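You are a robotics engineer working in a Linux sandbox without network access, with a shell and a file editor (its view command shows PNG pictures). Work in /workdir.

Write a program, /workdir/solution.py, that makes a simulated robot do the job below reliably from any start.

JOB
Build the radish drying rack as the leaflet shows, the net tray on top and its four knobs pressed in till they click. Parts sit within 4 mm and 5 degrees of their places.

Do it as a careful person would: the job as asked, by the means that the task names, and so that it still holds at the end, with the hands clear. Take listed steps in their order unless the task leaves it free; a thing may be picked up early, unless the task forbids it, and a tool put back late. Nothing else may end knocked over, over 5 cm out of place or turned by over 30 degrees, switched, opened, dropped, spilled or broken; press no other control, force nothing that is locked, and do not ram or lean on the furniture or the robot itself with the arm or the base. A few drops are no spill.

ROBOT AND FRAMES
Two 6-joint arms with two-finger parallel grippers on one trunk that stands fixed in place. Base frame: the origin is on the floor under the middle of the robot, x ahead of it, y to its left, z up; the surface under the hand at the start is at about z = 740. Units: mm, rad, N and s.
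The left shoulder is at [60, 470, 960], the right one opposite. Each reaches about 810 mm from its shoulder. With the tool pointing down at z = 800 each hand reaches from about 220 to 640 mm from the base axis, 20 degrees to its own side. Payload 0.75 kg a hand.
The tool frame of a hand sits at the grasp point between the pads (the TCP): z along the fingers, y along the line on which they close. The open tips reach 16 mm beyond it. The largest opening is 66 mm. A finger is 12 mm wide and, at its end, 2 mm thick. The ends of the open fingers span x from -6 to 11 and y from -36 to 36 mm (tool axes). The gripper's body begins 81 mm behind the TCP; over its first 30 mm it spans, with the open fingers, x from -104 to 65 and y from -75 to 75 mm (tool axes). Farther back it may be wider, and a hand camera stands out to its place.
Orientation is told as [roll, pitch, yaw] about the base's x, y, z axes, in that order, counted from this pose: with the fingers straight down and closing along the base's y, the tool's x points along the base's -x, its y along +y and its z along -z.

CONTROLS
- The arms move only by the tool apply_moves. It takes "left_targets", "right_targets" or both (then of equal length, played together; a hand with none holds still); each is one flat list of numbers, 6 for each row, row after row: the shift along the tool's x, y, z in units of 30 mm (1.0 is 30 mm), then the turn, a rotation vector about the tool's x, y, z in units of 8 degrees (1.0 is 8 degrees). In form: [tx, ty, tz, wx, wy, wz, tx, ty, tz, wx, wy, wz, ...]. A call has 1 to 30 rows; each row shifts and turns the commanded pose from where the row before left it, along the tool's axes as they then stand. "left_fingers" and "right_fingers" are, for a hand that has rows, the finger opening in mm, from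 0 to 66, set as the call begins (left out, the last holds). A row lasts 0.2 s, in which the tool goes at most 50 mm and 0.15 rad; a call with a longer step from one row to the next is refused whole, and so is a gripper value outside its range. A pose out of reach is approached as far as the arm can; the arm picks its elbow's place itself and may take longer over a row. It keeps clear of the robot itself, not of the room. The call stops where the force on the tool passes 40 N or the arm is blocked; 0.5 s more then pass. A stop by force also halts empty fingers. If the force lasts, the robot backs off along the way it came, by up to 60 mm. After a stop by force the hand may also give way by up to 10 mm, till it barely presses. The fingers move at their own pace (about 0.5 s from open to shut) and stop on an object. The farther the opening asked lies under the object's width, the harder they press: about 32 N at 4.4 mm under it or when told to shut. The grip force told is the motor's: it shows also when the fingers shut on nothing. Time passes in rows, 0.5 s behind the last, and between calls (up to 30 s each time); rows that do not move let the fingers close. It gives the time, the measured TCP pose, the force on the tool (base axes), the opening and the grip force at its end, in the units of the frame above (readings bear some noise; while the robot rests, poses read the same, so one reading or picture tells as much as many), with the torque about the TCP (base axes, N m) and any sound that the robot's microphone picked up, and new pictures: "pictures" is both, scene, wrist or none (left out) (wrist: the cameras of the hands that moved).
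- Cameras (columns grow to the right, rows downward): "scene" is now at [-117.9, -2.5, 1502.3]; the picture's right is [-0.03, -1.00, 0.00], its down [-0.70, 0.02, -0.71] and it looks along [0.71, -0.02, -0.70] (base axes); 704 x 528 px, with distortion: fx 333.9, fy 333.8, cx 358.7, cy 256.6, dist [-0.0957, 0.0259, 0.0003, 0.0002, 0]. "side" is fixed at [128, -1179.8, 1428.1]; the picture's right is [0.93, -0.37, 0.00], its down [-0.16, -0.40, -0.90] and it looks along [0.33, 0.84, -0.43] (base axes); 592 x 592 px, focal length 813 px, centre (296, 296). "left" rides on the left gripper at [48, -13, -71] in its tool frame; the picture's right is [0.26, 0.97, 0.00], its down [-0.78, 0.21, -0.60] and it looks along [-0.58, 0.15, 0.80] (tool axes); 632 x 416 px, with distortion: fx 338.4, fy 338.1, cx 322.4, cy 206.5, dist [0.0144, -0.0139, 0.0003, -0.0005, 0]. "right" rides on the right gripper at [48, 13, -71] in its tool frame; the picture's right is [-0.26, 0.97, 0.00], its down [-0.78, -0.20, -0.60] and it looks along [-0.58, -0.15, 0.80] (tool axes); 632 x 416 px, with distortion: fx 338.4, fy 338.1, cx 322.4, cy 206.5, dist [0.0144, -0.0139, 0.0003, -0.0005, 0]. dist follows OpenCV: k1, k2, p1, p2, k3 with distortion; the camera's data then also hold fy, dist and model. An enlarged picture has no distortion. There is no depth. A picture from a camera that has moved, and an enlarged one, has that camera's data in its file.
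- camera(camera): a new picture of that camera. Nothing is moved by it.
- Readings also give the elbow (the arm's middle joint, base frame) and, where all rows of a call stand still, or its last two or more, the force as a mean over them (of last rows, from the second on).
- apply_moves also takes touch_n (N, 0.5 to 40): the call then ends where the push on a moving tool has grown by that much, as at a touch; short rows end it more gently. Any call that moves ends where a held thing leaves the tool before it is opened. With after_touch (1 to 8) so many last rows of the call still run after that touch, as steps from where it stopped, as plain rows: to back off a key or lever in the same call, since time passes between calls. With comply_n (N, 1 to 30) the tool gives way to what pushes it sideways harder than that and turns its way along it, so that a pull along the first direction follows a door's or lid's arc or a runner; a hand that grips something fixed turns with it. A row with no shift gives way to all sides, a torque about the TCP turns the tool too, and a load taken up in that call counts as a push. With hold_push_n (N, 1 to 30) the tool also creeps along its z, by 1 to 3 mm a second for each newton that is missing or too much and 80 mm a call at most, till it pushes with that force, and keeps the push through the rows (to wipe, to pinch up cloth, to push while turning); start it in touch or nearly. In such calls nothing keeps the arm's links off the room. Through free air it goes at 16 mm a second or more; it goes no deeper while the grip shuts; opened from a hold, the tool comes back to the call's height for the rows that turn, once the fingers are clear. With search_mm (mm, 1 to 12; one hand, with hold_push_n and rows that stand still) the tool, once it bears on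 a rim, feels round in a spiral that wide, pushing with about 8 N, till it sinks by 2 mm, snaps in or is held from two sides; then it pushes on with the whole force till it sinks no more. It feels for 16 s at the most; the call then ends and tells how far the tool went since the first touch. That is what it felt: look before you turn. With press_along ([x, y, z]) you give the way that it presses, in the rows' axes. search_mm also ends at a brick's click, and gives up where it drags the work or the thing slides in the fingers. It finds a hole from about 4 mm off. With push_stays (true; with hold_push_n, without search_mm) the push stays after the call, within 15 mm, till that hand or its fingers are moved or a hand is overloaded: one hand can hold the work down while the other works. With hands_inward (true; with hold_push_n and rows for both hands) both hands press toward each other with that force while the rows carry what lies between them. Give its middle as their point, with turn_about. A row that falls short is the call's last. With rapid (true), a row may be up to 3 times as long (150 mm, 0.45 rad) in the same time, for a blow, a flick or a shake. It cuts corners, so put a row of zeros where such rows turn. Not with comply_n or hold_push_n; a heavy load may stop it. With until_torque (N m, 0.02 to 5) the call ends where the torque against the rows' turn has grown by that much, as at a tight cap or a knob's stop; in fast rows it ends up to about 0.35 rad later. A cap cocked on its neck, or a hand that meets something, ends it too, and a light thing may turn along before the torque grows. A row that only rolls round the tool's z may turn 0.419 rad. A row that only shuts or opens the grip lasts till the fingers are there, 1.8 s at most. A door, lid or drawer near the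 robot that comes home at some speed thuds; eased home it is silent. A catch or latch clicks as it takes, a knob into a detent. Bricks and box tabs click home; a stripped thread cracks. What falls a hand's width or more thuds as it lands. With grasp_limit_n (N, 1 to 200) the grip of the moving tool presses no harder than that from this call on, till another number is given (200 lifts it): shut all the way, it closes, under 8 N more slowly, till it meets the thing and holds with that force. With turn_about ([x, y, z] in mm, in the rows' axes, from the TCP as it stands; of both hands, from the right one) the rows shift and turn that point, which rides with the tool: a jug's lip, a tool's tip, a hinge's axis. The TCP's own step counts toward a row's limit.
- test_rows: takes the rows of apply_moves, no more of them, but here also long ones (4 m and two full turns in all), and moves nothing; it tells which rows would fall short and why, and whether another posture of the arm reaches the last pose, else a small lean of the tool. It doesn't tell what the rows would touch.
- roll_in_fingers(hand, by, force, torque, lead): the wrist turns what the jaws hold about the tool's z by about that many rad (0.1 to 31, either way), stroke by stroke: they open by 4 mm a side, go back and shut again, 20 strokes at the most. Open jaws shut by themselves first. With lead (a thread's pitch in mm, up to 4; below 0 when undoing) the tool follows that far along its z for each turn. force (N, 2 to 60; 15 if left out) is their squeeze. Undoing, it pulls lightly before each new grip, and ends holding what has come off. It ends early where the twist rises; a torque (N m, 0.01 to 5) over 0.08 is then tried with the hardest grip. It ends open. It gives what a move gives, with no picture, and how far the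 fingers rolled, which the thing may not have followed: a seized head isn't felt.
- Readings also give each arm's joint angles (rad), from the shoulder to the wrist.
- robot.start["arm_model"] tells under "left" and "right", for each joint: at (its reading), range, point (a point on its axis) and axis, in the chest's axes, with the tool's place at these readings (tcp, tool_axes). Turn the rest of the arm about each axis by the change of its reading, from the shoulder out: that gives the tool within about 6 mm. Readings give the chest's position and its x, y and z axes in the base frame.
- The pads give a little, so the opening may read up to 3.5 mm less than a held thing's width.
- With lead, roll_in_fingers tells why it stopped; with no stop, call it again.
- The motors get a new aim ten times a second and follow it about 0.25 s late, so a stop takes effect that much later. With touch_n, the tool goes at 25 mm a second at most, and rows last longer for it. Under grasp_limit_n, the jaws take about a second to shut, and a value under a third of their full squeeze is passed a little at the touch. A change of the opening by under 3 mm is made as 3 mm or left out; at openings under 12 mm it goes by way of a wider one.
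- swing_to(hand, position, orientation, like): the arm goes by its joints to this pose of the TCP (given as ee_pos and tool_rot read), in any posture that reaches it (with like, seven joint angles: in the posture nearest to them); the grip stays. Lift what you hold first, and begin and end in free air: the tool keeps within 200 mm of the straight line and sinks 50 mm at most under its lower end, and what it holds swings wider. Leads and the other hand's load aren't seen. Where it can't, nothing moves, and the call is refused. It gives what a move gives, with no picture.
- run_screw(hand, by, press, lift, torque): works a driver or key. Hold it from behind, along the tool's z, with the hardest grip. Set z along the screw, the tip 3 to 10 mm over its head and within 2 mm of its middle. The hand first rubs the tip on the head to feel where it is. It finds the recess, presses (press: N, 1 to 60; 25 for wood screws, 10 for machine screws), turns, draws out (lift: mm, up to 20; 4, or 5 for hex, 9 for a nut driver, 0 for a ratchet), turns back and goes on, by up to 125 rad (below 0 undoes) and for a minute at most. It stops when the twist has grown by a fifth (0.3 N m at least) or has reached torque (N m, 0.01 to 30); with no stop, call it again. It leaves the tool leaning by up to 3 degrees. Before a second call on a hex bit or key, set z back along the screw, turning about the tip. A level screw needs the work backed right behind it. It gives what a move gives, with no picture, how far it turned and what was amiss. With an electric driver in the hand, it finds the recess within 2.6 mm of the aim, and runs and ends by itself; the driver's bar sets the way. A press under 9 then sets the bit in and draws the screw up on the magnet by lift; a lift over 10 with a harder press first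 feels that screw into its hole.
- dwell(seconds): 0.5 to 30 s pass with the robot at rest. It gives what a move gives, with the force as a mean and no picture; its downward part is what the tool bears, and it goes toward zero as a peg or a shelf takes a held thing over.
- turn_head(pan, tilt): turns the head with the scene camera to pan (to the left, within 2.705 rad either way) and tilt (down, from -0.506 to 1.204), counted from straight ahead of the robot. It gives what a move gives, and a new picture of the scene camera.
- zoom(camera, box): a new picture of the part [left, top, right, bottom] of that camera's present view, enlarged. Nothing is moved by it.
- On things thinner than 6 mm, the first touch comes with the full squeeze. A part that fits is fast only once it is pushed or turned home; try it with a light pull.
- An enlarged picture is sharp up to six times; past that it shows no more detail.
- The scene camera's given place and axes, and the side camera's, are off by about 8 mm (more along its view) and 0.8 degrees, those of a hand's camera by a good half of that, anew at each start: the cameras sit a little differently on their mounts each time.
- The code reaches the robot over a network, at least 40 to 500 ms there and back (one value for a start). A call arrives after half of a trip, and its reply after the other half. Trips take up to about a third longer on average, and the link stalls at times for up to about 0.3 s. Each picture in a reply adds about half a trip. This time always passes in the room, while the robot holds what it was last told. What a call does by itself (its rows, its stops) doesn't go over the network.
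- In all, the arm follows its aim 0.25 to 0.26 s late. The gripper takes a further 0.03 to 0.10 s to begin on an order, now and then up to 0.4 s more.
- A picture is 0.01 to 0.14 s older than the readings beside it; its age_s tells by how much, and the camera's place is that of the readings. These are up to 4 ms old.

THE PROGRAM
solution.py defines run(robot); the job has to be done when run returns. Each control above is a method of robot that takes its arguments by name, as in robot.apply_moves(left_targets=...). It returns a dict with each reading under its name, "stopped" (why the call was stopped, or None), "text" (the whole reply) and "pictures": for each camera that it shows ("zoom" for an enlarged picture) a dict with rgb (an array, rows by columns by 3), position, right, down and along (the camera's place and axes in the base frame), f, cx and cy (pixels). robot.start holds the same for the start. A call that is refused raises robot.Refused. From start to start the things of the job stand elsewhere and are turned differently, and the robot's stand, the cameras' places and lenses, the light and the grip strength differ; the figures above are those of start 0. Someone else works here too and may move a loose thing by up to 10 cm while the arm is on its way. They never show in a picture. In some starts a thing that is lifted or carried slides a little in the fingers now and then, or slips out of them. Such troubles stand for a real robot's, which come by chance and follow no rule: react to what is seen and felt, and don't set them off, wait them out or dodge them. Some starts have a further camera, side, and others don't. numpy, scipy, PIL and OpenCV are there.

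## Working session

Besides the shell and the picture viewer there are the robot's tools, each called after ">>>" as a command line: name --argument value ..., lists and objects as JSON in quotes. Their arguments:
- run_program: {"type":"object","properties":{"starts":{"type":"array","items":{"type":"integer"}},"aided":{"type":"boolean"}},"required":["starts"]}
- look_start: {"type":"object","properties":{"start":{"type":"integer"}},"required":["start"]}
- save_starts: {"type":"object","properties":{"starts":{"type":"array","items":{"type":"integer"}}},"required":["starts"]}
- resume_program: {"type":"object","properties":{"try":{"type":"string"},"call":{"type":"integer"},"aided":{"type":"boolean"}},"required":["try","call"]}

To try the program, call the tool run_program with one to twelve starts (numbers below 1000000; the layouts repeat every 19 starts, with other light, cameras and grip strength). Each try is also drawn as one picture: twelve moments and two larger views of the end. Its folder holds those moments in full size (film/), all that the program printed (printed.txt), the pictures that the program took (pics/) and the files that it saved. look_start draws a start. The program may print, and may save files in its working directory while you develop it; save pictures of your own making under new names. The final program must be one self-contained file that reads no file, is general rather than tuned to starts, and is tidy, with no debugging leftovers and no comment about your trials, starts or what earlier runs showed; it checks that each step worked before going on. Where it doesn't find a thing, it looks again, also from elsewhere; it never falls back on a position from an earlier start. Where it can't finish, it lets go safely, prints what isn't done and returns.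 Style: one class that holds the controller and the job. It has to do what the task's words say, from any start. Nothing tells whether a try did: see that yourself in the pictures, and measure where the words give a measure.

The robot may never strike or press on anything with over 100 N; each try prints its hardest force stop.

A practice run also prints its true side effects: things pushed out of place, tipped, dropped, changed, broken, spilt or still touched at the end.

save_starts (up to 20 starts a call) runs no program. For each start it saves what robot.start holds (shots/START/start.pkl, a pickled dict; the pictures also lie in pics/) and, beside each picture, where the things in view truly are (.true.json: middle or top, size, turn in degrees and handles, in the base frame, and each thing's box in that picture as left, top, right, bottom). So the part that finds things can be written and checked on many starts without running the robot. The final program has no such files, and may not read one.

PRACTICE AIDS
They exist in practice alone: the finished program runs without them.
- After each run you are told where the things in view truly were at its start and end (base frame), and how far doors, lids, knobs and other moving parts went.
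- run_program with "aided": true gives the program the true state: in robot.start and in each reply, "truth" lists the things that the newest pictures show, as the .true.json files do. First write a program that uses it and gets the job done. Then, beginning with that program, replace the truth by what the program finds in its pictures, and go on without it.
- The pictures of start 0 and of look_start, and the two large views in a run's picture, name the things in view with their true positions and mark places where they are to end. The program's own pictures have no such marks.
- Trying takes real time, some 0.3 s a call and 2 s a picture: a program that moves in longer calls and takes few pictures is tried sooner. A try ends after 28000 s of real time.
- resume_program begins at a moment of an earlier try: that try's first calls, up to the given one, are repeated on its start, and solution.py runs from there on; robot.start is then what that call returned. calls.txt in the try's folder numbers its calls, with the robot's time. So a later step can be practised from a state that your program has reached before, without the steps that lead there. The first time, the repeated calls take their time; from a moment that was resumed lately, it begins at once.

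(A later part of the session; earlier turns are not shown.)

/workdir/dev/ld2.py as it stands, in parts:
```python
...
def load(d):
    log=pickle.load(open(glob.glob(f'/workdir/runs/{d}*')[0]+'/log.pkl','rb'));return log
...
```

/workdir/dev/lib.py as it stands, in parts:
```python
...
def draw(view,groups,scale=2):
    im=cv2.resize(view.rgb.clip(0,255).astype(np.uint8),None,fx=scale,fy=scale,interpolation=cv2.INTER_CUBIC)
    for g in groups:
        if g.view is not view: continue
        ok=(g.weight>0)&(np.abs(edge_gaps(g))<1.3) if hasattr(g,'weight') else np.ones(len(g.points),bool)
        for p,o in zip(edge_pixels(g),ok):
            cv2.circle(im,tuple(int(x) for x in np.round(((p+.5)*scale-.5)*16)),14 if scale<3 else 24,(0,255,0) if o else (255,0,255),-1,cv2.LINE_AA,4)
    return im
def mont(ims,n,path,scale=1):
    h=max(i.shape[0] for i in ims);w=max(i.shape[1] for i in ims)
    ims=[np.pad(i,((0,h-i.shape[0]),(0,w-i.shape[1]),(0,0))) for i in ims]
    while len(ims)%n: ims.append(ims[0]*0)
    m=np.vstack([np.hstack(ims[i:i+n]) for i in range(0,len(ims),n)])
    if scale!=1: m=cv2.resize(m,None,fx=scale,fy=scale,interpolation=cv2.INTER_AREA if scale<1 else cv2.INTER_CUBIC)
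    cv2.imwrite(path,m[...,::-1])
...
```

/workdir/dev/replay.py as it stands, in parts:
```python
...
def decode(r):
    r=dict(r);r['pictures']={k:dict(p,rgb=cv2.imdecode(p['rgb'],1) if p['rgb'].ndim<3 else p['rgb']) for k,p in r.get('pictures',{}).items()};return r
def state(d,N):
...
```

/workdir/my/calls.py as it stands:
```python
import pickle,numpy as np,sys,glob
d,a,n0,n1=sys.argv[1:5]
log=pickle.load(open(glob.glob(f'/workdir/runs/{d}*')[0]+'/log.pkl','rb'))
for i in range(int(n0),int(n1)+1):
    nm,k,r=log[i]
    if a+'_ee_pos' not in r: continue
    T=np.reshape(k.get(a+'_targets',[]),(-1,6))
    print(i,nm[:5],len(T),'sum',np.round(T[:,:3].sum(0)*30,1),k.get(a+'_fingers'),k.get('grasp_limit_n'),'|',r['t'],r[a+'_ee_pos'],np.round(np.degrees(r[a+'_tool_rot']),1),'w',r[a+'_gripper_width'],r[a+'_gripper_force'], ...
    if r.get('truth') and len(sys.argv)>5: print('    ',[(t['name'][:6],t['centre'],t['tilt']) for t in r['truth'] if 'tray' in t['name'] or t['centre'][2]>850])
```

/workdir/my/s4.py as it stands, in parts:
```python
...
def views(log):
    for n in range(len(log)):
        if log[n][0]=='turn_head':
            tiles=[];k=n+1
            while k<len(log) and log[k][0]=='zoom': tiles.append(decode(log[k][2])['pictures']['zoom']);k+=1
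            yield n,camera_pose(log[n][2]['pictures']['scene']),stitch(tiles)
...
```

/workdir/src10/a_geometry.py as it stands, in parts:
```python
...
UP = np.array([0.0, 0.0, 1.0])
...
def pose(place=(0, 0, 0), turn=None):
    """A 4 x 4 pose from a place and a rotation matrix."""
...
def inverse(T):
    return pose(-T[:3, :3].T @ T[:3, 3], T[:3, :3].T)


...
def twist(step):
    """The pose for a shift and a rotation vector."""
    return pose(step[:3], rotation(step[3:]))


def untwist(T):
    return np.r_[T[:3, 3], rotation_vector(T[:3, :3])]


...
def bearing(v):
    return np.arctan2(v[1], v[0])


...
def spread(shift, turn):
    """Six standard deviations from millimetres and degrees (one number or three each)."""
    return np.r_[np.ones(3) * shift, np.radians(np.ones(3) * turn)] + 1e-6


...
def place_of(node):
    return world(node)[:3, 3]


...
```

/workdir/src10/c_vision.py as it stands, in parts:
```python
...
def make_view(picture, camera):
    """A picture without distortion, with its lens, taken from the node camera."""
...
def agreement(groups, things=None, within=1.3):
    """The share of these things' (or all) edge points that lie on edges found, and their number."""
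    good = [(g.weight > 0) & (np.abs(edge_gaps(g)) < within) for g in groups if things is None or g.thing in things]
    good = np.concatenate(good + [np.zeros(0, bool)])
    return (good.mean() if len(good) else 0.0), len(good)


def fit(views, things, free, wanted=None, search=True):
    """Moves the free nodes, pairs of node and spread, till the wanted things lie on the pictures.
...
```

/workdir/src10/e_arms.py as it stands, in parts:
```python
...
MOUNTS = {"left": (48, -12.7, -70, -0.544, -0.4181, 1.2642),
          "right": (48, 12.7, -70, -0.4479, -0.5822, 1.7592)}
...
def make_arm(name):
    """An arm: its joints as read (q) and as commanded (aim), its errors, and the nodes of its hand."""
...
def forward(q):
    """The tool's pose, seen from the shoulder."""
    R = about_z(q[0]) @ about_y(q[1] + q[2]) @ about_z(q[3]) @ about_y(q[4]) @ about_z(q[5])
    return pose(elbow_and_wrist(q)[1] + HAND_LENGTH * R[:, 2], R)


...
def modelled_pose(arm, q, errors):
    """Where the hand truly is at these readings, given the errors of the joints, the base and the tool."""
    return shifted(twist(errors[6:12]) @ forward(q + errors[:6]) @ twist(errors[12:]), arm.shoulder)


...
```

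View /workdir/runs/091_start172/film.png

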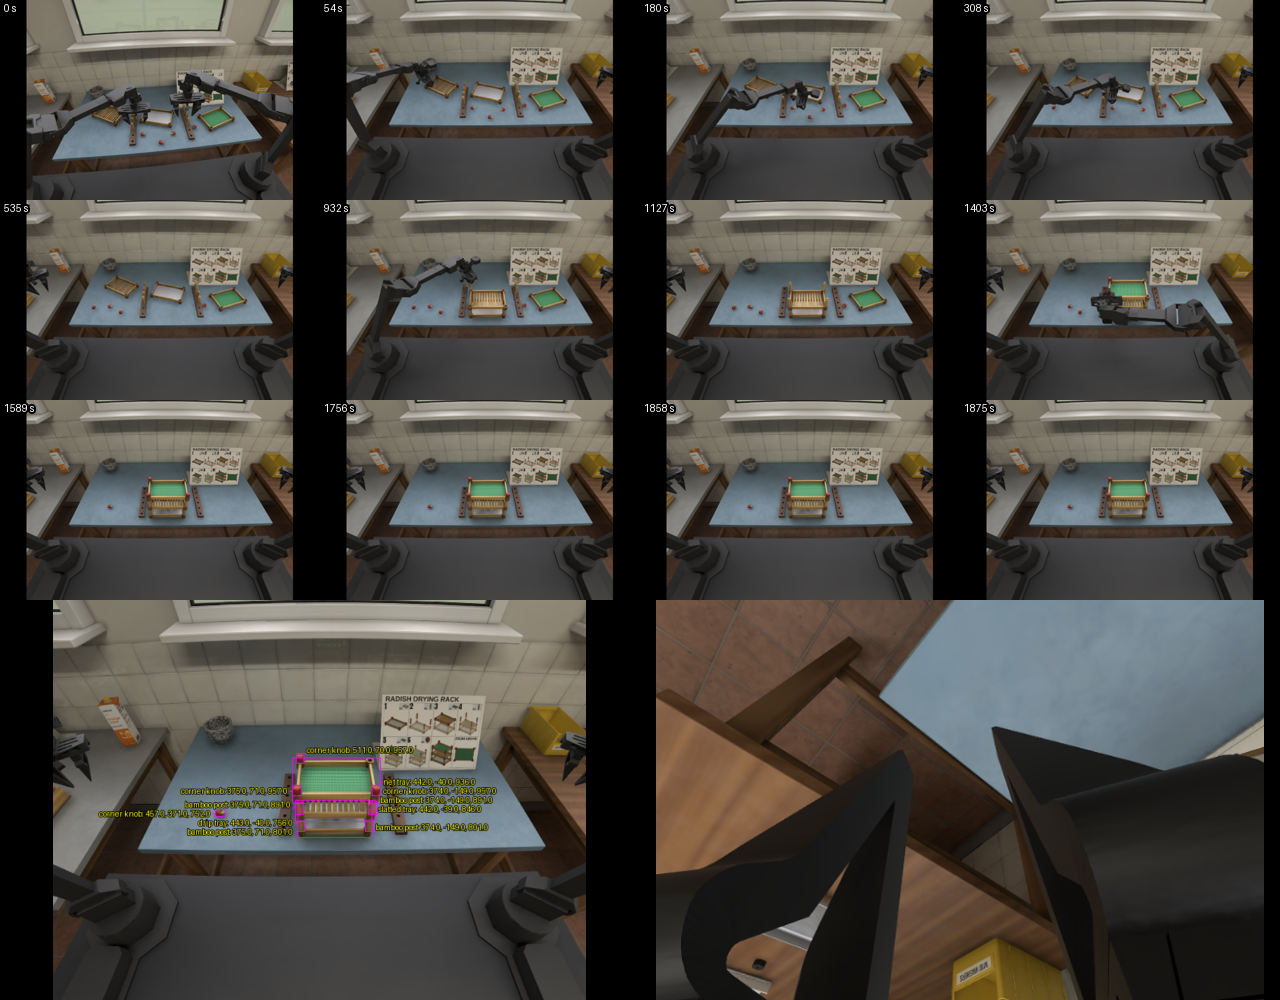

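```bash
cd /workdir && ls -ld --time-style=full-iso runs/091_*/dbg.txt | awk '{print $7,$9}'; awk -F'[][ ]' '($2>=46 && $2<=58) || ($2>=87 && $2<=97)|| ($2>=103 && $2<=116) || ($2>=690 && $2<=710)' runs/091_start172/dbg.txt | grep -v survey | cut -c1-170; grep calibrated runs/091_start172/dbg.txt
```

```text
11:17:37.245823957 runs/091_start165/dbg.txt
11:15:28.129818511 runs/091_start167/dbg.txt
11:27:36.301849224 runs/091_start172/dbg.txt
11:13:41.101813996 runs/091_start173/dbg.txt
11:17:49.601824478 runs/091_start174/dbg.txt
11:19:47.077829433 runs/091_start175/dbg.txt
[46 142s] MOVE knob 362.4 -57.5 751.6 -> 410.0 280.0 751.6 left cost 2.0 tilt-in-hand 78
[49 182s]   look l knob rel -2.8 -1.2 0.1 moved -2.9 -1.2 0.0 a=0.95/87 all=0.95/87 
[50 183s]     square n=1 off -0.6 -0.4 0.1
[53 187s]     settle z=19.9 n=1 off 2.6 -0.8 4.8 F -3.5 8.9 10.5
[54 189s]   grip 23.0
[57 193s]     lift n=3 -1.0 -0.7 32.3 F -2.1 2.3 0.0
[58 194s]   look l   hold 0.0 -0.1 0.1 0.0 -0.0 -0.0 a=0.01/94 w=23.0 tilt 89 t89 z785 
[58 194s] !!! the knob has slid in the left hand < look<look<move<move<lay_aside<clear_site<advance
[87 271s] MOVE knob 441.7 61.9 751.6 -> 410.0 280.0 751.6 left cost 1.7 tilt-in-hand 90
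[90 310s]   look l knob rel -1.8 0.6 -0.0 moved -1.9 0.7 -0.0 a=0.90/84 all=0.90/84 
[90 310s]     neighbour board -1.3 0.7 0.0 -0.0 0.0 0.1
[91 312s]     square n=1 off -0.3 -0.2 0.1
[94 315s]     settle z=18.4 n=1 off 1.0 -0.8 5.1 F -0.6 1.7 14.5
[95 321s]   grip 25.2
[97 324s] !!! the left hand did not get hold of the knob < seize<seize<move<move<lay_aside<clear_site<advance
[103 333s] MOVE knob 446.2 63.5 751.6 -> 410.0 280.0 751.6 left cost 1.8 tilt-in-hand 90
[106 374s]   look l knob rel -3.5 2.3 0.5 moved -3.6 2.4 0.0 a=0.90/98 all=0.90/98 
[106 374s]     neighbour board -3.0 2.4 0.0 -0.0 -0.0 0.2
[107 375s]     square n=1 off -0.1 -0.2 0.3
[110 378s]     settle z=18.4 n=1 off 1.6 -0.8 4.9 F -5.9 7.4 8.2
[111 380s]   grip 22.6
[114 384s]     lift n=3 1.0 -2.0 34.2 F 0.2 -0.5 -1.5
[115 385s]   look l   hold 0.5 -1.8 -0.3 0.3 0.2 0.4 a=0.79/123 w=22.6 tilt 88 t88 z787 
[690 1273s]     lift n=4 -0.3 0.8 26.8 F -3.5 2.2 -1.8
[690 1273s]   pressed F 11.1
[690 1273s] MOVE knob 412.2 291.2 751.7 -> 372.8 76.0 955.4 left cost 2.8 tilt-in-hand 90
[692 1279s]   look l knob rel -1.7 1.9 -0.1 moved -1.5 1.8 0.0 a=0.93/85 all=0.93/85 
[693 1280s]     square n=1 off 0.2 -0.1 -0.1
[695 1283s]     settle z=18.4 n=0 off 0.1 0.5 5.5 F -4.8 1.9 15.4
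[696 1289s]   grip 30.0
[698 1293s] !!! the left hand did not get hold of the knob < seize<seize<move<move<fill_corner<advance<advance
[703 1299s] MOVE knob 452.9 373.5 751.6 -> 373.1 76.5 954.3 left cost 2.9 tilt-in-hand 78
[705 1312s]   look l knob rel -1.3 -0.8 0.9 moved -1.8 -0.9 0.0 a=0.99/90 all=0.99/90 
[705 1312s]     square n=0 off 0.2 -0.1 0.2
[707 1315s]     settle z=19.9 n=0 off 0.3 1.0 4.9 F -1.3 2.1 9.2
[708 1321s]   grip 33.1
[710 1325s] !!! the left hand did not get hold of the knob < seize<seize<move<move<fill_corner<advance<advance
[26 78s] calibrated left 7 res 1.6 1.5 1.0 0.3 0.3 0.1 err 0.0 -0.1 -0.0 0.4 -1.3 -2.7 | -8.7 7.3 8.3 0.1 0.4 0.0
[41 135s] calibrated right 6 res 0.3 0.3 0.3 0.1 0.1 0.1 err -0.2 0.2 0.1 1.4 -1.1 -0.2 | -3.7 3.0 1.3 0.2 -0.1 -0.0
```

```bash
cd /workdir && python my/calls.py 091_start172 left 692 710 2>&1 | cut -c1-200
```

```text
692 apply 1 sum [0. 0. 0.] None None | 1279.2 [412.1, 282.4, 799.1] [-0.1  0.1  4.6] w 36.0 0.1 F [-3.4, 0.6, 0.3] None None
693 apply 2 sum [ 6.4  9.3 10.6] None None | 1280.4 [410.1, 289.1, 791.0] [0.1 0.8 0.5] w 36.0 0.0 F [0.3, -0.8, 0.5] None None
694 apply 3 sum [ 1.2 -1.9 20.3] None None | 1281.6 [409.8, 289.3, 770.1] [0.2 0.9 0.5] w 36.0 0.1 F [0.1, -0.1, 0.8] None None
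695 apply 3 sum [ 0.2 -1.  17.4] None None | 1282.9 [409.5, 289.1, 756.2] [0.2 0.9 0.5] w 36.5 0.8 F [-4.8, 1.9, 15.4] None None
696 apply 2 sum [0. 0. 0.] 0 8 | 1289.2 [409.9, 291.0, 756.0] [0.3 0.9 0.9] w 30.0 6.1 F [-5.8, 4.7, 21.3] None None
697 apply 2 sum [0. 0. 0.] 36.30000000000001 None | 1291.7 [409.5, 290.3, 756.3] [0.2 0.8 0.9] w 36.0 0.0 F [0.5, -0.7, -0.1] None None
698 apply 5 sum [ -7.2  -3.  -59.1] None None | 1293.3 [410.2, 288.8, 798.4] [1.1 2.7 0.8] w 36.0 0.1 F [-0.7, 0.0, -2.2] None None
699 apply 19 sum [  -3.9  378.5 -250.6] None None | 1297.8 [333.3, 634.2, 1046.2] [-1.6  1.9 29.8] w 36.0 0.0 F [0.4, 0.6, -2.1] None None
700 turn_ 0 sum [0. 0. 0.] None None | 1298.9 [333.4, 634.3, 1046.5] [-1.6  1.9 29.8] w 36.0 0.0 F [0.4, 1.6, -1.6] None None
704 apply 27 sum [-222.1 -143.   295.4] 36.300000000000125 None | 1311.4 [460.5, 379.4, 798.2] [ -0.4 -12.9 -93.9] w 36.0 0.0 F [1.0, 0.1, 0.8] None None
705 apply 1 sum [0. 0. 0.] None None | 1312.2 [460.1, 379.2, 797.2] [ -0.5 -12.9 -93.9] w 36.0 0.1 F [0.5, 0.1, 0.8] None None
706 apply 3 sum [ 1.6 -1.  24.7] None None | 1313.6 [459.4, 375.3, 773.8] [ -0.4 -12.7 -94.1] w 36.0 0.0 F [1.3, -0.1, 2.0] None None
707 apply 3 sum [ 0.2 -0.4 19. ] None None | 1314.8 [458.9, 372.6, 758.1] [ -0.4 -12.8 -94.1] w 36.5 0.0 F [-1.3, 2.1, 9.2] None None
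708 apply 2 sum [0. 0. 0.] 0 8 | 1320.7 [457.5, 372.6, 758.0] [ -0.6 -12.8 -93.9] w 33.1 4.9 F [-4.9, 2.8, 16.2] None None
709 apply 2 sum [0. 0. 0.] 36.300000000000125 None | 1323.1 [457.4, 372.9, 758.2] [ -0.8 -12.7 -93.7] w 36.0 0.1 F [-0.9, -0.3, 1.0] None None
710 apply 5 sum [ -1.2   2.6 -56.7] None None | 1324.8 [458.5, 380.5, 799.0] [ -1.9 -13.1 -94.1] w 36.0 0.2 F [1.4, -0.4, -1.4] None None
```

```bash
cd /workdir && grep -E "mount" runs/091_start172/dbg.txt | head -14 | tr '\n' ';'; echo; grep -h calibrated runs/08[0-5]*/dbg.txt runs/091*/dbg.txt | awk '{m=$7;if($8>m)m=$8;if($9>m)m=$9; print m}' | sort -n | uniq -c | tr '\n' ';'; echo; grep -E "settle z=(1[0-9]|2[0-9])\.[0-9] " runs/08[0-5]*/dbg.txt runs/091*/dbg.txt | awk '$NF>6' | cut -c6-120 | head -20; sed -n 80,140p dev/w.py; sed -n 62,100p src/d_parts.py
```

```text
[12 28s]   mount 0.1 -0.5 -4.1;[14 34s]   mount 0.1 -0.5 -4.1;[16 40s]   mount 0.1 -0.5 -4.0;[18 46s]   mount -0.0 -0.4 -4.2;[21 61s]   mount 0.1 -0.5 -4.2;[23 65s]   mount 0.0 -0.6 -3.8;[26 78s]   mount 0.0 -0.4 -4.2;[29 90s]   mount 1.8 4.1 -5.3;[31 97s]   mount 1.8 4.3 -5.2;[33 103s]   mount 1.8 4.2 -5.2;[36 118s]   mount 1.8 4.1 -5.3;[38 122s]   mount 1.8 4.1 -5.3;[41 135s]   mount 1.8 4.2 -5.3;
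      1 0.2;      7 0.3;      6 0.4;     11 0.5;     10 0.6;      6 0.7;      5 0.8;      3 0.9;      1 1.6;      2 3.1;
081_start147/dbg.txt:[149 484s]     settle z=28.3 n=2 off 2.5 0.5 4.2 F 3.0 -2.1 9.6
085_start153/dbg.txt:[151 428s]     settle z=28.3 n=2 off 1.1 -0.6 1.5 F -0.5 -1.2 9.9
091_start172/dbg.txt:[53 187s]     settle z=19.9 n=1 off 2.6 -0.8 4.8 F -3.5 8.9 10.5
091_start172/dbg.txt:[94 315s]     settle z=18.4 n=1 off 1.0 -0.8 5.1 F -0.6 1.7 14.5
091_start172/dbg.txt:[110 378s]     settle z=18.4 n=1 off 1.6 -0.8 4.9 F -5.9 7.4 8.2
091_start172/dbg.txt:[360 822s]     settle z=28.7 n=2 off 0.4 -0.5 2.3 F 1.6 0.7 9.4
091_start172/dbg.txt:[647 1209s]     settle z=18.4 n=0 off -0.5 0.4 5.1 F -5.4 0.0 13.0
091_start172/dbg.txt:[695 1283s]     settle z=18.4 n=0 off 0.1 0.5 5.5 F -4.8 1.9 15.4
091_start172/dbg.txt:[707 1315s]     settle z=19.9 n=0 off 0.3 1.0 4.9 F -1.3 2.1 9.2
091_start172/dbg.txt:[788 1456s]     settle z=19.9 n=0 off -0.4 -0.5 5.1 F -9.3 4.1 13.5
        say(_n(s),f'    LEAN {r:.1f} true',s.truly(arm.held),'went',_r(place_of(arm.hand)-s._p),f'level {grip_on(arm.held)[2]:.0f} a={agreement(g,[arm.held])[0]:.2f} all={agreement(g)[0]:.2f}');_pic(s,'lean');return r
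    def see_neighbours(s,arm,view,thing):
        P=[t.T for t in s.things];super().see_neighbours(arm,view,thing)
        for t,T in zip(s.things,P):
            if t.T is not T: say(_n(s),'    neighbour',t.kind,_r(deg(untwist(inverse(T)@t.T))))
    def seize(s,arm,thing,hold):
        r=super().seize(arm,thing,hold)
        if not r: say(_n(s),'  NO ROOM')
        return r
    def calibrate_camera(s,arm,views):
        super().calibrate_camera(arm,views);say(_n(s),'  mount',_r(arm.camera.T[:3,3]-MOUNTS[arm.name][:3]))
    def square_up(s,arm,T,tol):
        n=len(s.robot.log);super().square_up(arm,T,tol)
        say(_n(s),f'    square n={len(s.robot.log)-n} off',_r(np.degrees(rotation_vector(T[:3,:3]@arm.hand.T[:3,:3].T))))
    def lower(s,arm,seat,goal,lean):
        r=super().lower(arm,seat,goal,lean);say(_n(s),'  lower',bool(r),_r(deg(untwist(inverse(world(frame(goal,seat)))@world(arm.held)))));return r
    def leave(s,arm,seat,goal):
        t=arm.held;super().leave(arm,seat,goal)
        if seat: say(_n(s),'  left','OK' if t.parent is seat else 'NOT SEATED',_r(carry(inverse(world(seat)),place_of(t))),f'tilt {angle_between(world(t)[:3,2],world(seat)[:3,2]):.1f}')
    def press(s,k):
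        say(_n(s),'PRESS',_r(place_of(k)),f'z0={k.T[2,3]:.1f}')
        try: super().press(k)
        finally: say(_n(s),'  pressed',f'F {max(r[a.name+"_ft_force"][2] for _,_,r in s.robot.log[-9:] if "t" in r and "left_ft_force" in r for a in s.arms):.1f}')
def run(robot):
    rb=Log(robot);x=X(rb);t0=time.process_time()
    try: x.work()
    except Exception: say(traceback.format_exc());print(traceback.format_exc())
    finally:
        print(f'{len(rb.log)} calls {rb.t:.0f}s cpu {time.process_time()-t0:.0f}',*getattr(x,'errs',[]),sep=' | ')
        for _,_,r in rb.log[1:]:
            for p in r.get('pictures',{}).values(): p['rgb']=cv2.imencode('.png',p['rgb'])[1]
        rb.save()
def _see_prop(s,arm,view,post):
    p=place_of(post);RackBuilder.see_prop(s,arm,view,post)
    say(_n(s),'    prop',f'pitch {np.degrees(np.arcsin(post.T[2,2])):.0f}',_r(place_of(post)-p))
X.see_prop=_see_prop
BOXES = {kind: block(*zip(form.low, form.high), DARK) for kind, form in SHAPES.items()}


def part(kind, T, parent=None):
    """A part; trays and boards have their origin underneath, posts and knobs above the lower peg."""
    return frame(T, parent, SHAPES[kind], kind=kind)


def of_kind(things, *kinds):
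    return [thing for thing in things if thing.kind in kinds]


def skins(things):
    return np.concatenate([np.zeros((0, 3))] + [carry(world(thing), SKINS[thing.kind]) for thing in things])


def foot(thing):
    """The point of a part that meets its seat first."""
    return np.zeros(3) if thing.kind in TRAYS else -PEG * UP


def grip_on(post):
    """The point on the axis of a post in a hand at which it is held."""
    return inverse(post.T)[2, 3] * UP


def fastener(tray):
    """The kind of part that goes into a tray's corners."""
    return "knob" if tray.kind == TRAYS[-1] else "post"


def rack(T, tiers):
    """The parts of a rack that stands at T and is built up to so many trays, the top one last."""
    things = [part(TRAYS[0], T)]
    for kind in TRAYS[1:tiers]:
        below = things[-1]
        things += [part("post", pose(corner), below) for corner in CORNERS] + [part(kind, pose(TIER * UP), below)]
    return things
```

```bash
cd /workdir && (time python -c "
import sys;sys.path.insert(0,'dev')
import replay
replay.state('091_start172',26);print('ok26')
") 2>&1 | tail -5; (timeout 560 python -c "
import sys;sys.path.insert(0,'dev')
import replay
replay.state('091_start172',839);print('ok839')
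" > /tmp/st839.txt 2>&1 &) ; ls runs/091_start172/pics | head -30 | tr '\n' ' '
```

```text
ok26

real	0m23.547s
user	0m23.196s
sys	0m0.657s
000_left.json 000_left.png 000_right.json 000_right.png 000_scene.json 000_scene.png 000_side.json 000_side.png 004_scene.json 004_scene.png 005_zoom.json 005_zoom.png 006_zoom.json 006_zoom.png 007_zoom.json 007_zoom.png 008_scene.json 008_scene.png 009_zoom.json 009_zoom.png 010_zoom.json 010_zoom.png 011_zoom.json 011_zoom.png 014_left.json 014_left.png 017_left.json 017_left.png 020_left.json 020_left.png 
```

```bash
cd /workdir/runs/091_start172 && python - <<'EOF'
import cv2,numpy as np,glob
fs=['fit_0058_hold.jpg','fit_0115_hold.jpg','fit_0692_knob.jpg',glob.glob('fit_079[0-9]_hold.jpg')[0]]
ims=[cv2.resize(cv2.imread(f),None,fx=.75,fy=.75,interpolation=cv2.INTER_AREA) for f in fs]
cv2.imwrite('/workdir/my/v.png',np.vstack([np.hstack(ims[:2]),np.hstack(ims[2:])]))
EOF
awk -F'[][ ]' '($2>=783 && $2<=796) || ($2>=643 && $2<=654)' dbg.txt | cut -c1-150
```

```text
[644 1205s]   look l knob rel -1.0 1.0 0.3 moved -1.1 0.9 0.0 a=0.93/90 all=0.93/90 
[645 1206s]     square n=1 off 0.0 -0.5 0.3
[647 1209s]     settle z=18.4 n=0 off -0.5 0.4 5.1 F -5.4 0.0 13.0
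[648 1212s]   grip 22.6
[651 1215s]     lift n=3 0.1 -0.1 30.6 F 3.7 -0.1 -2.4
[652 1216s]   look l   hold -0.1 5.5 -0.3 -1.1 0.1 -0.0 a=0.00/94 w=22.6 tilt 89 t89 z783 
[783 1445s]     lift n=3 -0.1 0.4 29.7 F -3.0 4.5 -1.1
[783 1445s]   pressed F 16.3
[783 1445s] MOVE knob 412.0 296.3 751.7 -> 371.6 -140.4 954.3 left cost 3.1 tilt-in-hand 78
[785 1452s]   look l knob rel -0.1 1.8 0.1 moved 0.1 1.8 -0.0 a=0.98/82 all=0.98/82 
[786 1454s]     square n=1 off 0.2 -0.3 -0.2
[788 1456s]     settle z=19.9 n=0 off -0.4 -0.5 5.1 F -9.3 4.1 13.5
[789 1458s]   grip 23.0
[792 1462s]     lift n=3 1.7 -1.0 31.5 F 2.2 -2.0 -2.7
[793 1462s]   look l   hold -0.7 -2.4 -0.7 0.6 -0.2 0.7 a=0.85/94 w=22.8 tilt 89 t89 z783 
```

View /workdir/my/v.png

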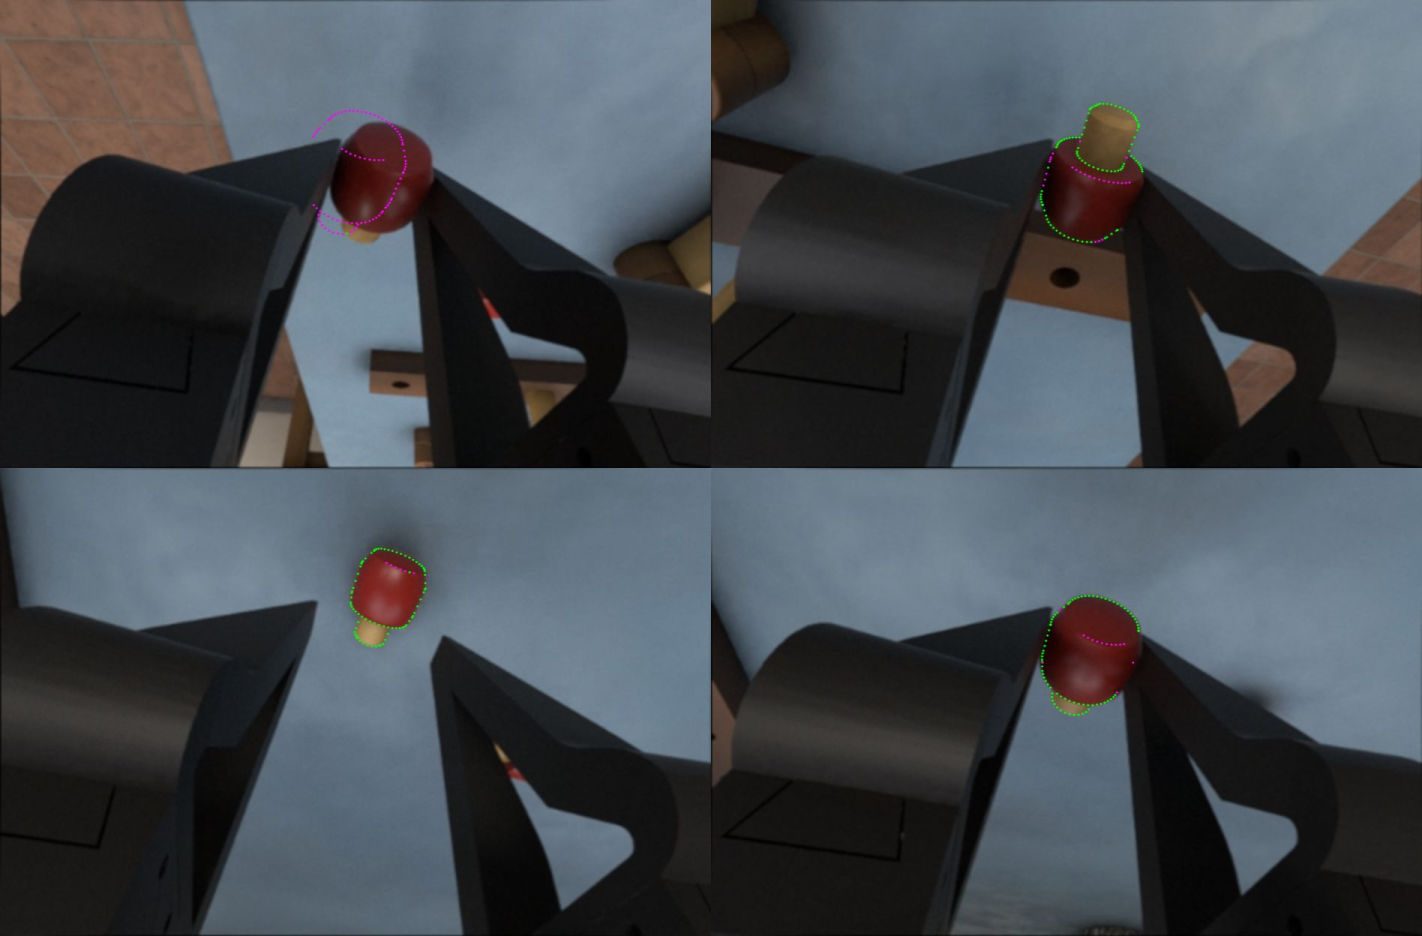

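```bash
cd /workdir && cat /tmp/st839.txt; grep -h calibrated runs/08[0-5]*/dbg.txt runs/091*/dbg.txt | awk '{print $23}' | sort -n | tr '\n' ' '; echo; cat > my/t3.py <<'EOF'
import sys;sys.path.insert(0,'/workdir/dev')
import lib,replay
from lib import *
d='091_start172';D=f'/workdir/runs/{d}';log=pickle.load(open(D+'/log.pkl','rb'))
st=replay.state(d,26);arm=st['arms'][0]
print([(t.kind,place_of(t).round(),round(np.degrees(bearing(t.T[:,0])),1)) for t in st['things'] if t.parent is None and t.kind!='knob'])
print([(t['name'],t['centre'],t['yaw']) for t in log[0][2]['truth'] if 'tray' in t['name'] or 'board' in t['name']][:5])
for q,T,doubt in arm.sightings:
    e=untwist(inverse(modelled_pose(arm,q,arm.errors))@T)
    print(q.round(2),T[:3,3].round(1),'raw',(T[:3,3]-forward(q)[:3,3]-arm.shoulder).round(1),'res',e[:3].round(1),np.degrees(e[3:]).round(2),'doubt',doubt[:3].round(1))
print(np.degrees(arm.errors[:6]),arm.errors[6:9],np.degrees(arm.errors[9:12]),arm.errors[12:15])
ims=[]
for N in (12,14,16,18,21,23):
    r=replay.decode(log[N][2]);ims.append(r['pictures']['left']['rgb'])
mont(ims,3,'/workdir/my/v.png',.7)
EOF
python my/t3.py
```

```text
-1.2 -1.0 -0.8 -0.8 -0.7 -0.6 -0.6 -0.4 -0.3 -0.2 -0.2 -0.1 -0.1 -0.1 -0.1 -0.1 -0.0 0.1 0.1 0.2 0.2 0.3 0.3 0.3 0.4 0.4 0.4 0.4 0.4 0.5 0.5 0.5 0.6 0.6 0.7 0.9 0.9 0.9 0.9 0.9 1.0 1.0 1.0 1.1 1.1 1.1 1.1 1.3 1.4 2.0 2.2 8.3 
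[('net tray', array([ 525., -499.,  740.]), np.float64(-71.7)), ('slatted tray', array([663., 336., 740.]), np.float64(60.8)), ('drip tray', array([591., -45., 740.]), np.float64(73.3)), ('board', array([ 509., -261.,  740.]), np.float64(0.2)), ('board', array([508., 134., 740.]), np.float64(0.1))]
[('drip tray', [592.0, -52.0, 756.0], 73.0), ('slatted tray', [666.0, 328.0, 756.0], 61.0), ('net tray', [526.0, -505.0, 756.0], -72.0), ('peg board', [510.0, 127.0, 748.0], -90.0)]
[-0.22  0.62  1.08 -0.    1.44 -0.01] [562.  358.5 938.6] raw [-5.5  4.4  7.1] res [-0.6 -1.4 -0.3] [ 0.03 -0.07 -0.09] doubt [1.7 1.3 1.4]
[-0.22  0.05  2.22 -0.05  0.4   0.1 ] [437.8 383.2 896. ] raw [-8.3  4.4  8.5] res [ 0.8 -1.5 -0.1] [-0.05  0.3   0.09] doubt [1.5 1.8 1.7]
[-0.22  0.37  1.62  0.01  0.9   1.43] [529.2 372.  909.3] raw [-7.   8.7  7.6] res [-0.4 -0.3 -0.2] [-0.03  0.09 -0.02] doubt [0.9 1.1 1. ]
[-0.23  0.28  1.75 -0.01  0.6   2.83] [548.7 363.3 931.9] raw [-4.8 10.2  9.1] res [-0.4 -0.6 -0.2] [-0.11 -0.05 -0.03] doubt [1.2 1.1 1.3]
[-0.23  0.37  1.63  0.01  0.9  -1.37] [530.3 362.5 909.6] raw [-3.1  3.4  9. ] res [ 1.6 -1.2 -0.2] [-0.07  0.05 -0.07] doubt [2.4 2.  2.4]
[-0.41  0.43  1.57  0.48  1.16 -1.65] [511.1 369.5 909.3] raw [-2.8  2.   5.9] res [ 0.9 -1.3  0.4] [ 0.31  0.29 -0.07] doubt [4.1 2.6 4.1]
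[-0.05  0.45  1.55 -0.48  1.18  1.71] [508.8 372.3 907.2] raw [-5.9 12.8  5.8] res [ 1.5  0.9 -1. ] [ 0.05 -0.03  0.08] doubt [0.9 1.1 1.1]
[ 0.02 -0.12 -0.02  0.38 -1.29 -2.68] [-8.69  7.27  8.27] [0.06 0.44 0.  ] [ 1.44 -2.07 -1.36]
```

View /workdir/my/v.png

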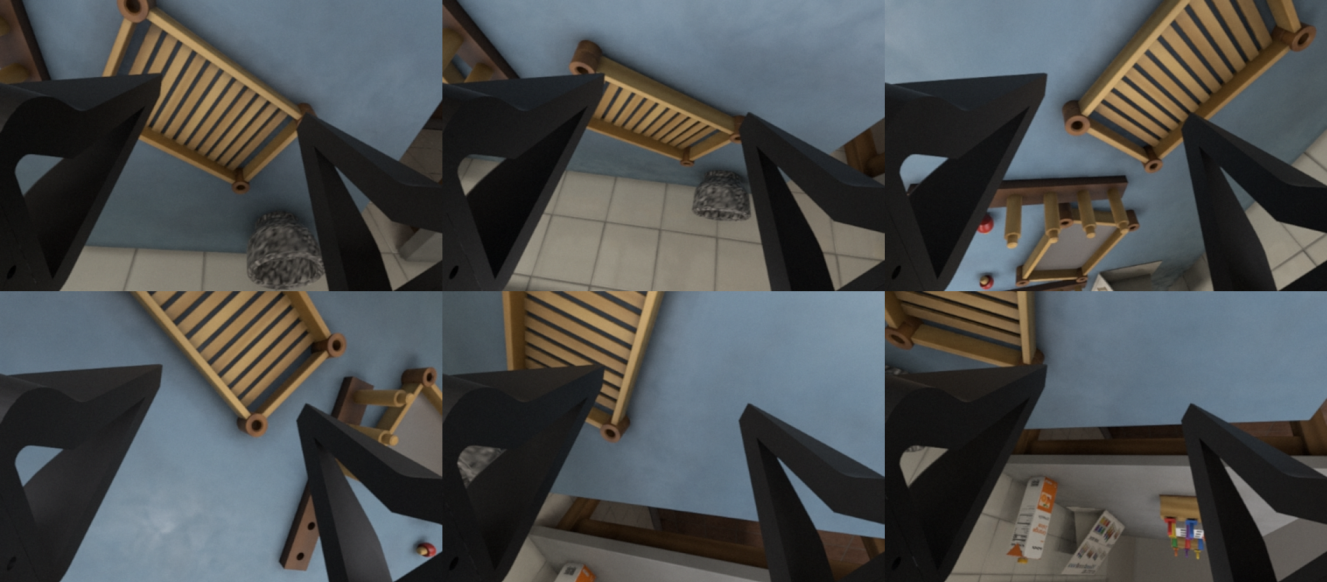

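```bash
cd /workdir && cat > my/t4.py <<'EOF'
import sys;sys.path.insert(0,'/workdir/dev')
import lib,replay
from lib import *
d,name=sys.argv[1:3];D=glob.glob(f'/workdir/runs/{d}*')[0];log=pickle.load(open(D+'/log.pkl','rb'))
arm=make_arm(name);views=[]
for n,e in enumerate(log[1:50],1):
    if name in e[2].get('pictures',{}) and len(views)<7 and e[2][f'{name}_gripper_width']>60:
        views.append(make_view(replay.decode(e[2])['pictures'][name],arm.camera));w=e[2][f'{name}_gripper_width']
for side,f in zip((-1,1),arm.fingers): f.T=pose((0,side*w/2,0))
view = SimpleNamespace(**vars(views[0]) | {"rgb": np.median([view.rgb for view in views], axis=0)});ims=[];res=[]
for depth in range(-21, 16, 3):
    arm.camera.T = twist(np.array(MOUNTS[arm.name])) @ pose(depth * UP)
    for doubt in (spread((3, 3, 2), 0.4), spread(1, 0.3)):
        groups, _ = fit([view], arm.fingers, [(arm.camera, doubt)])
    e=untwist(inverse(twist(np.array(MOUNTS[arm.name])))@arm.camera.T)
    print(depth,e[:3].round(1),np.degrees(e[3:]).round(2),'a',np.round(agreement(groups),2),np.round(agreement(groups,within=.6)[0],2))
    res.append((agreement(groups)[0],e[2],draw(view,groups,1.5)))
ims=[max(res,key=lambda r:r[0])[2],res[2][2]]
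mont(ims,2,'/workdir/my/v.png',.85)
EOF
python my/t4.py 091_start172 left; grep -n "def agreement" -A10 src/c_vision.py; for d in runs/08[0-5]*/ runs/091*/; do grep -B1 calibrated $d/dbg.txt 2>/dev/null | grep mount | awk '{printf "%s ",$NF}'; done
```

```text
-21 [ -0.9   7.5 -19.7] [-0.05 -0.08 -0.06] a [  0.7 125. ] 0.66
-18 [ -1.5   6.7 -17.3] [ 0.   -0.04 -0.25] a [  0.71 129.  ] 0.71
-15 [ -2.4   5.2 -11.8] [ 0.06 -0.24 -0.2 ] a [  0.74 137.  ] 0.74
-12 [ -2.3   3.7 -10.4] [-0.03 -0.23 -0.22] a [  0.75 142.  ] 0.73
-9 [-2.   3.5 -7.3] [ 0.07  0.01 -0.43] a [  0.72 145.  ] 0.68
-6 [-0.4  2.5 -3.6] [ 0.02 -0.25 -0.08] a [  0.91 148.  ] 0.86
-3 [-0.4  2.4 -3.5] [ 0.01 -0.25 -0.08] a [  0.91 148.  ] 0.87
0 [-0.6  2.3 -3.4] [-0.05 -0.16 -0.05] a [  0.91 149.  ] 0.83
3 [-5.5  1.3  1.2] [ 0.18 -0.2  -0.3 ] a [  0.62 152.  ] 0.61
6 [-6.4  0.1  5.4] [ 0.24 -0.26 -0.22] a [  0.55 151.  ] 0.53
9 [-7.  -0.7  8.2] [ 0.25 -0.28 -0.21] a [  0.56 149.  ] 0.54
12 [ 3.3 -0.2 11.5] [-0.11 -0.03 -0.2 ] a [  0.45 149.  ] 0.44
15 [ 4.  -0.7 14.4] [-0.1  -0.   -0.21] a [  0.46 142.  ] 0.45
210:def agreement(groups, things=None, within=1.3):
211-    """The share of these things' (or all) edge points that lie on edges found, and their number."""
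212-    good = [(g.weight > 0) & (np.abs(edge_gaps(g)) < within) for g in groups if things is None or g.thing in things]
213-    good = np.concatenate(good + [np.zeros(0, bool)])
214-    return (good.mean() if len(good) else 0.0), len(good)
215-
216-
217-def fit(views, things, free, wanted=None, search=True):
218-    """Moves the free nodes, pairs of node and spread, till the wanted things lie on the pictures.
219-
220-    Gives the edges with what was found for them, and the doubt that is left for each node.
1.5 -7.2 -6.4 1.2 -2.8 6.0 -7.2 -0.1 2.9 4.7 -3.4 5.6 -6.9 -1.9 4.7 -3.6 -6.5 1.2 -7.2 -0.0 -3.4 5.5 -10.1 -11.0 -8.0 -4.4 -3.5 0.2 2.1 -1.9 0.8 1.0 2.8 -10.5 0.5 -7.4 -0.5 2.1 -6.8 -1.9 0.2 0.7 0.9 -4.1 -4.2 -5.3 -1.9 -6.3 0.8 -0.1 7.2 -8.4 
```

View /workdir/my/v.png

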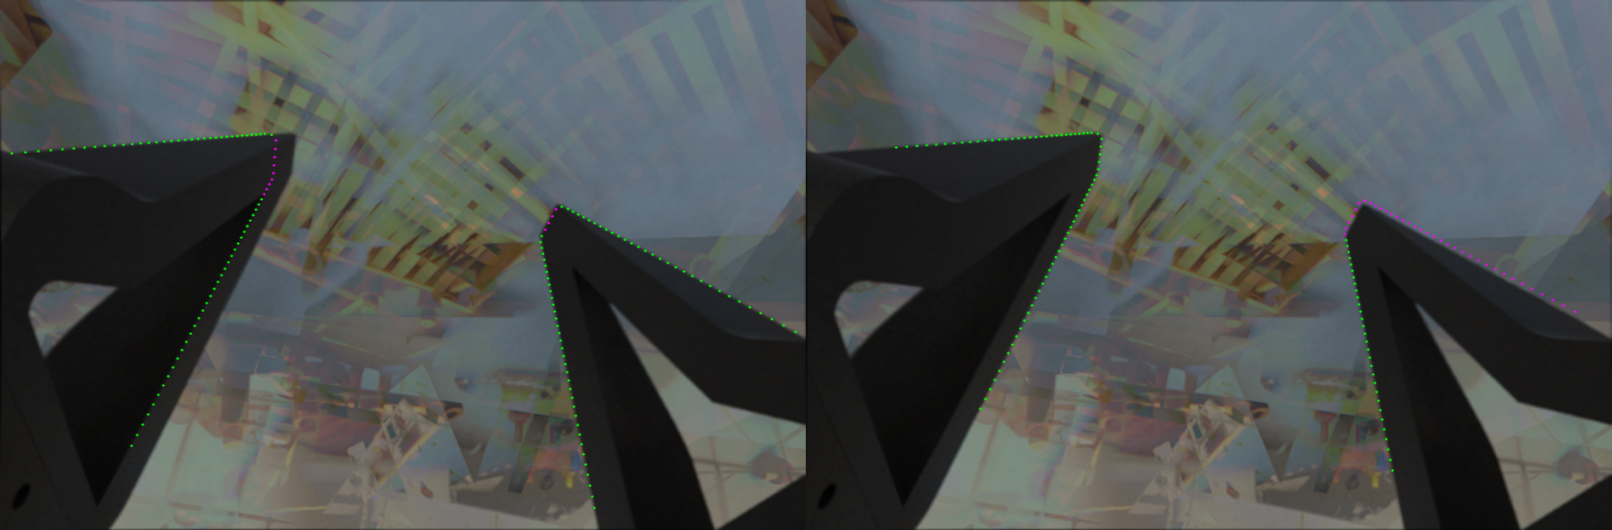

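```bash
cd /workdir && sed -n 60,216p src/c_vision.py; cat /tmp/st839.txt
```

```text
def sample(image, pixels):
    """Values of an image at a two-dimensional array of pixels."""
    return cv2.remap(image, pixels.astype(np.float32), None, cv2.INTER_LINEAR,
                     borderMode=cv2.BORDER_REPLICATE)


def visible_edges(view, things, wanted, pitch=6):
    """For each wanted thing, the edge points that should show in a view and the step across each."""
    eye = place_of(view.camera)
    found = []
    for thing in wanted:
        T = world(thing)
        points, tangents = outline(thing.shape, carry(inverse(T), eye), pitch / view.f)
        pixels = project(view, carry(T, points))
        keep = inside(view, pixels)
        if keep.any():
            along = unit(project(view, carry(T, (points + 0.1 * tangents)[keep])) - pixels[keep])
            found.append((thing, points[keep], pixels[keep], along[:, ::-1] * (1, -1),
                          np.linalg.norm(carry(T, points[keep]) - eye, axis=1)))
    if not found:
        return []
    pixels, across, distance = (np.concatenate([f[k] for f in found]) for k in (2, 3, 4))
    clear = cast(things, eye, sight_rays(view, pixels))[0] > distance - 1.0
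    rays = sight_rays(view, np.concatenate([pixels[clear] + k * across[clear] for k in (-1.6, 1.6, -0.4, 0.4)]))
    reach, material, normal, owner = cast(things, eye, rays)
    material[(owner < 0) & (np.abs(eye + reach[:, None] * rays)[:, :2].max(1) > 900)] = ROOM
    looks = tint(COLOURS[material] * (0.62 + 0.38 * normal[:, 2:].clip(0, 1))).reshape(4, -1, 3)
    steps = np.zeros((len(pixels), 3), np.float32)
    step = looks[1] - looks[0]
    alone = np.linalg.norm(looks[3] - looks[2] - step, axis=1) < 0.1 + 0.25 * np.linalg.norm(step, axis=1)
    plain = (material.reshape(4, -1)[0] == BAMBOO) & (material.reshape(4, -1)[1] == BAMBOO)
    steps[clear] = step * (alone & ~plain)[:, None]
    groups, first = [], 0
    for thing, points, _, normals, _ in found:
        step = steps[first:first + len(points)]
        first += len(points)
        keep = np.linalg.norm(step, axis=1) > 0.16
        trust = np.ones_like(step)  # where the colours differ clearly, brightness counts little
        trust[:, 0] = np.interp(np.linalg.norm(step[:, 1:], axis=1), (0.25, 0.45), (1, 0.2))
        if keep.any():
            groups.append(SimpleNamespace(view=view, thing=thing, points=points[keep], across=normals[keep],
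                                          step=(step * trust)[keep], trust=trust[keep, None]))
    return groups


def edge_pixels(group):
    return project(group.view, carry(world(group.thing), group.points))


def find_edges(group, reach):
    """Looks across each edge for its step, up to reach pixels off; sets where, and how surely."""
    pixels, count = edge_pixels(group), len(group.points)
    offsets = np.arange(-reach - 3, reach + 4)
    along = group.across[:, None, ::-1] * (1, -1)
    line = pixels[:, None] + offsets[:, None] * group.across[:, None]
    profile = sum(sample(group.view.rgb, line + k * along) for k in (-1.5, 0, 1.5)) / 3
    looks, size = tint(profile), np.linalg.norm(group.step, axis=1)[:, None]
    change = group.trust * (looks[:, 4:] + looks[:, 3:-1] - looks[:, 1:-3] - looks[:, :-4]) / 2
    match = np.einsum("nsc,nc->ns", change, group.step) / size
    score = match * (match / np.maximum(np.linalg.norm(change, axis=2), 1e-6)).clip(0) ** 2 / size
    peak = (score[:, 1:-1] >= score[:, :-2]) & (score[:, 1:-1] >= score[:, 2:])
    score = np.minimum(score[:, 1:-1] * peak, 0.7) / 0.7
    best = (score * (1 - 0.5 * np.abs(offsets[3:-3]) / (reach + 1))).argmax(1)
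    every = np.arange(count)
    window = profile[every[:, None], best[:, None] + np.arange(7)]
    slope = np.einsum("nsc,nc->ns", np.diff(window, axis=1), window[:, 5] - window[:, 1])
    slope = (slope - 0.3 * slope[:, 1:5].max(1, keepdims=True)).clip(0) * (0, 1, 1, 1, 1, 0)
    offset = offsets[best + 3] + slope @ (np.arange(6) - 2.5) / np.maximum(slope.sum(1), 1e-6)
    group.found = pixels + offset[:, None] * group.across
    group.weight = np.where(score[every, best] > 0.25, score[every, best], 0) * inside(group.view, group.found)


def edge_motion(group, nodes):
    """How the edge pixels move with a small twist of each node: points x 2 x 6 per node."""
    camera = world(group.view.camera)
    points = carry(world(group.thing), group.points)
    x, y, z = carry(inverse(camera), points).T
    lens = np.stack([np.c_[1 / z, 0 * z, -x / z ** 2], np.c_[0 * z, 1 / z, -y / z ** 2]], 1)
    lens = group.view.f * lens @ camera[:3, :3].T
    motion = np.zeros((len(points), 2, 6 * len(nodes)))
    for k, node in enumerate(nodes):
        sign = (node in lineage(group.thing)) - (node in lineage(group.view.camera))
        if sign:
            T = world(node)
            shift = sign * lens @ T[:3, :3]
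            motion[:, :, 6 * k:6 * k + 3] = shift
            motion[:, :, 6 * k + 3:6 * k + 6] = np.cross(carry(inverse(T), points)[:, None], shift)
    return motion


def edge_gaps(group):
    return np.einsum("nc,nc->n", group.found - edge_pixels(group), group.across)


def likely_steps(groups, nodes, sigma, count=3):
    """Searches the nodes' doubt for the twists that lay the most edges on steps in the pictures."""
    skip = max(1, sum(len(g.points) for g in groups) // 250)
    motion = np.concatenate([edge_motion(g, nodes)[::skip] for g in groups]) * sigma
    _, strength, ways = np.linalg.svd(motion.reshape(-1, len(sigma)), full_matrices=False)
    strength = strength[:3] / np.sqrt(len(motion))
    if strength[0] < 2:
        return [np.zeros(len(sigma))]
    cell = max(2.5, (np.prod(np.maximum(5 * strength, 2.5)) / 6000) ** (1 / 3))
    axes = [np.arange(-int(2.6 * s / cell), int(2.6 * s / cell) + 1) * cell / max(s, 1e-6) for s in strength]
    grid = np.array(list(itertools.product(*axes)))
    grid = grid[np.linalg.norm(grid, axis=1) < 3.0]
    shifts = np.einsum("nck,gk->ngc", motion @ ways[:3].T, grid)
    score, first, blurred = np.zeros(len(grid)), 0, {}
    for g in groups:
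        if id(g.view) not in blurred:
            blurred[id(g.view)] = tint(cv2.GaussianBlur(g.view.rgb, (0, 0), cell / 2.5))
        pixels, step, across = edge_pixels(g)[::skip], g.step[::skip], g.across[::skip, None]
        at = pixels[:, None] + shifts[first:first + len(pixels)]
        first += len(pixels)
        looks = blurred[id(g.view)]
        change = g.trust[::skip] * (sample(looks, at + cell * across) - sample(looks, at - cell * across))
        size = np.linalg.norm(step, axis=1)[:, None]
        match = np.einsum("ngc,nc->ng", change, step) / size
        score += ((match / np.maximum(0.6 * size, np.linalg.norm(change, axis=2))).clip(0) ** 2).sum(0)
    score *= 1 - 0.02 * (grid ** 2).sum(1)
    steps = []
    while len(steps) < count and score.max() > 0:
        best = score.argmax()
        steps.append(grid[best] @ ways[:3] * sigma)
        apart = np.linalg.norm((grid - grid[best]) * strength, axis=1) > 3 * cell
        score = score * apart * (score > 0.75 * score[best])
    return steps or [np.zeros(len(sigma))]


def refine(groups, nodes, priors, sigma, reaches):
    """Draws the nodes' poses onto the edges found, with ever shorter reach."""
    information = np.eye(len(sigma))
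    for reach in reaches:
        for group in groups:
            find_edges(group, reach)
        slopes = np.concatenate([np.einsum("nck,nc->nk", edge_motion(g, nodes), g.across) for g in groups])
        slopes *= sigma
        sure = np.concatenate([g.weight for g in groups])
        gaps = np.concatenate([edge_gaps(g) for g in groups])
        off = np.concatenate([untwist(inverse(prior) @ n.T) for n, prior in zip(nodes, priors)]) / sigma
        step = np.zeros(len(sigma))
        for scale in (0.6, 0.4, 0.3, 0.3):
            weight = sure / (1 + ((gaps - slopes @ step) / (scale * reach)) ** 2) ** 2 / (1 + reach / 2) ** 2
            information = slopes.T @ (weight[:, None] * slopes) + np.eye(len(sigma))
            step = np.linalg.solve(information, slopes.T @ (weight * gaps) - off)
        for k, node in enumerate(nodes):
            node.T = node.T @ twist((step * sigma)[6 * k:6 * k + 6])
    return np.sqrt(np.diag(np.linalg.inv(information))) * sigma


def agreement(groups, things=None, within=1.3):
    """The share of these things' (or all) edge points that lie on edges found, and their number."""
    good = [(g.weight > 0) & (np.abs(edge_gaps(g)) < within) for g in groups if things is None or g.thing in things]
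    good = np.concatenate(good + [np.zeros(0, bool)])
    return (good.mean() if len(good) else 0.0), len(good)
```

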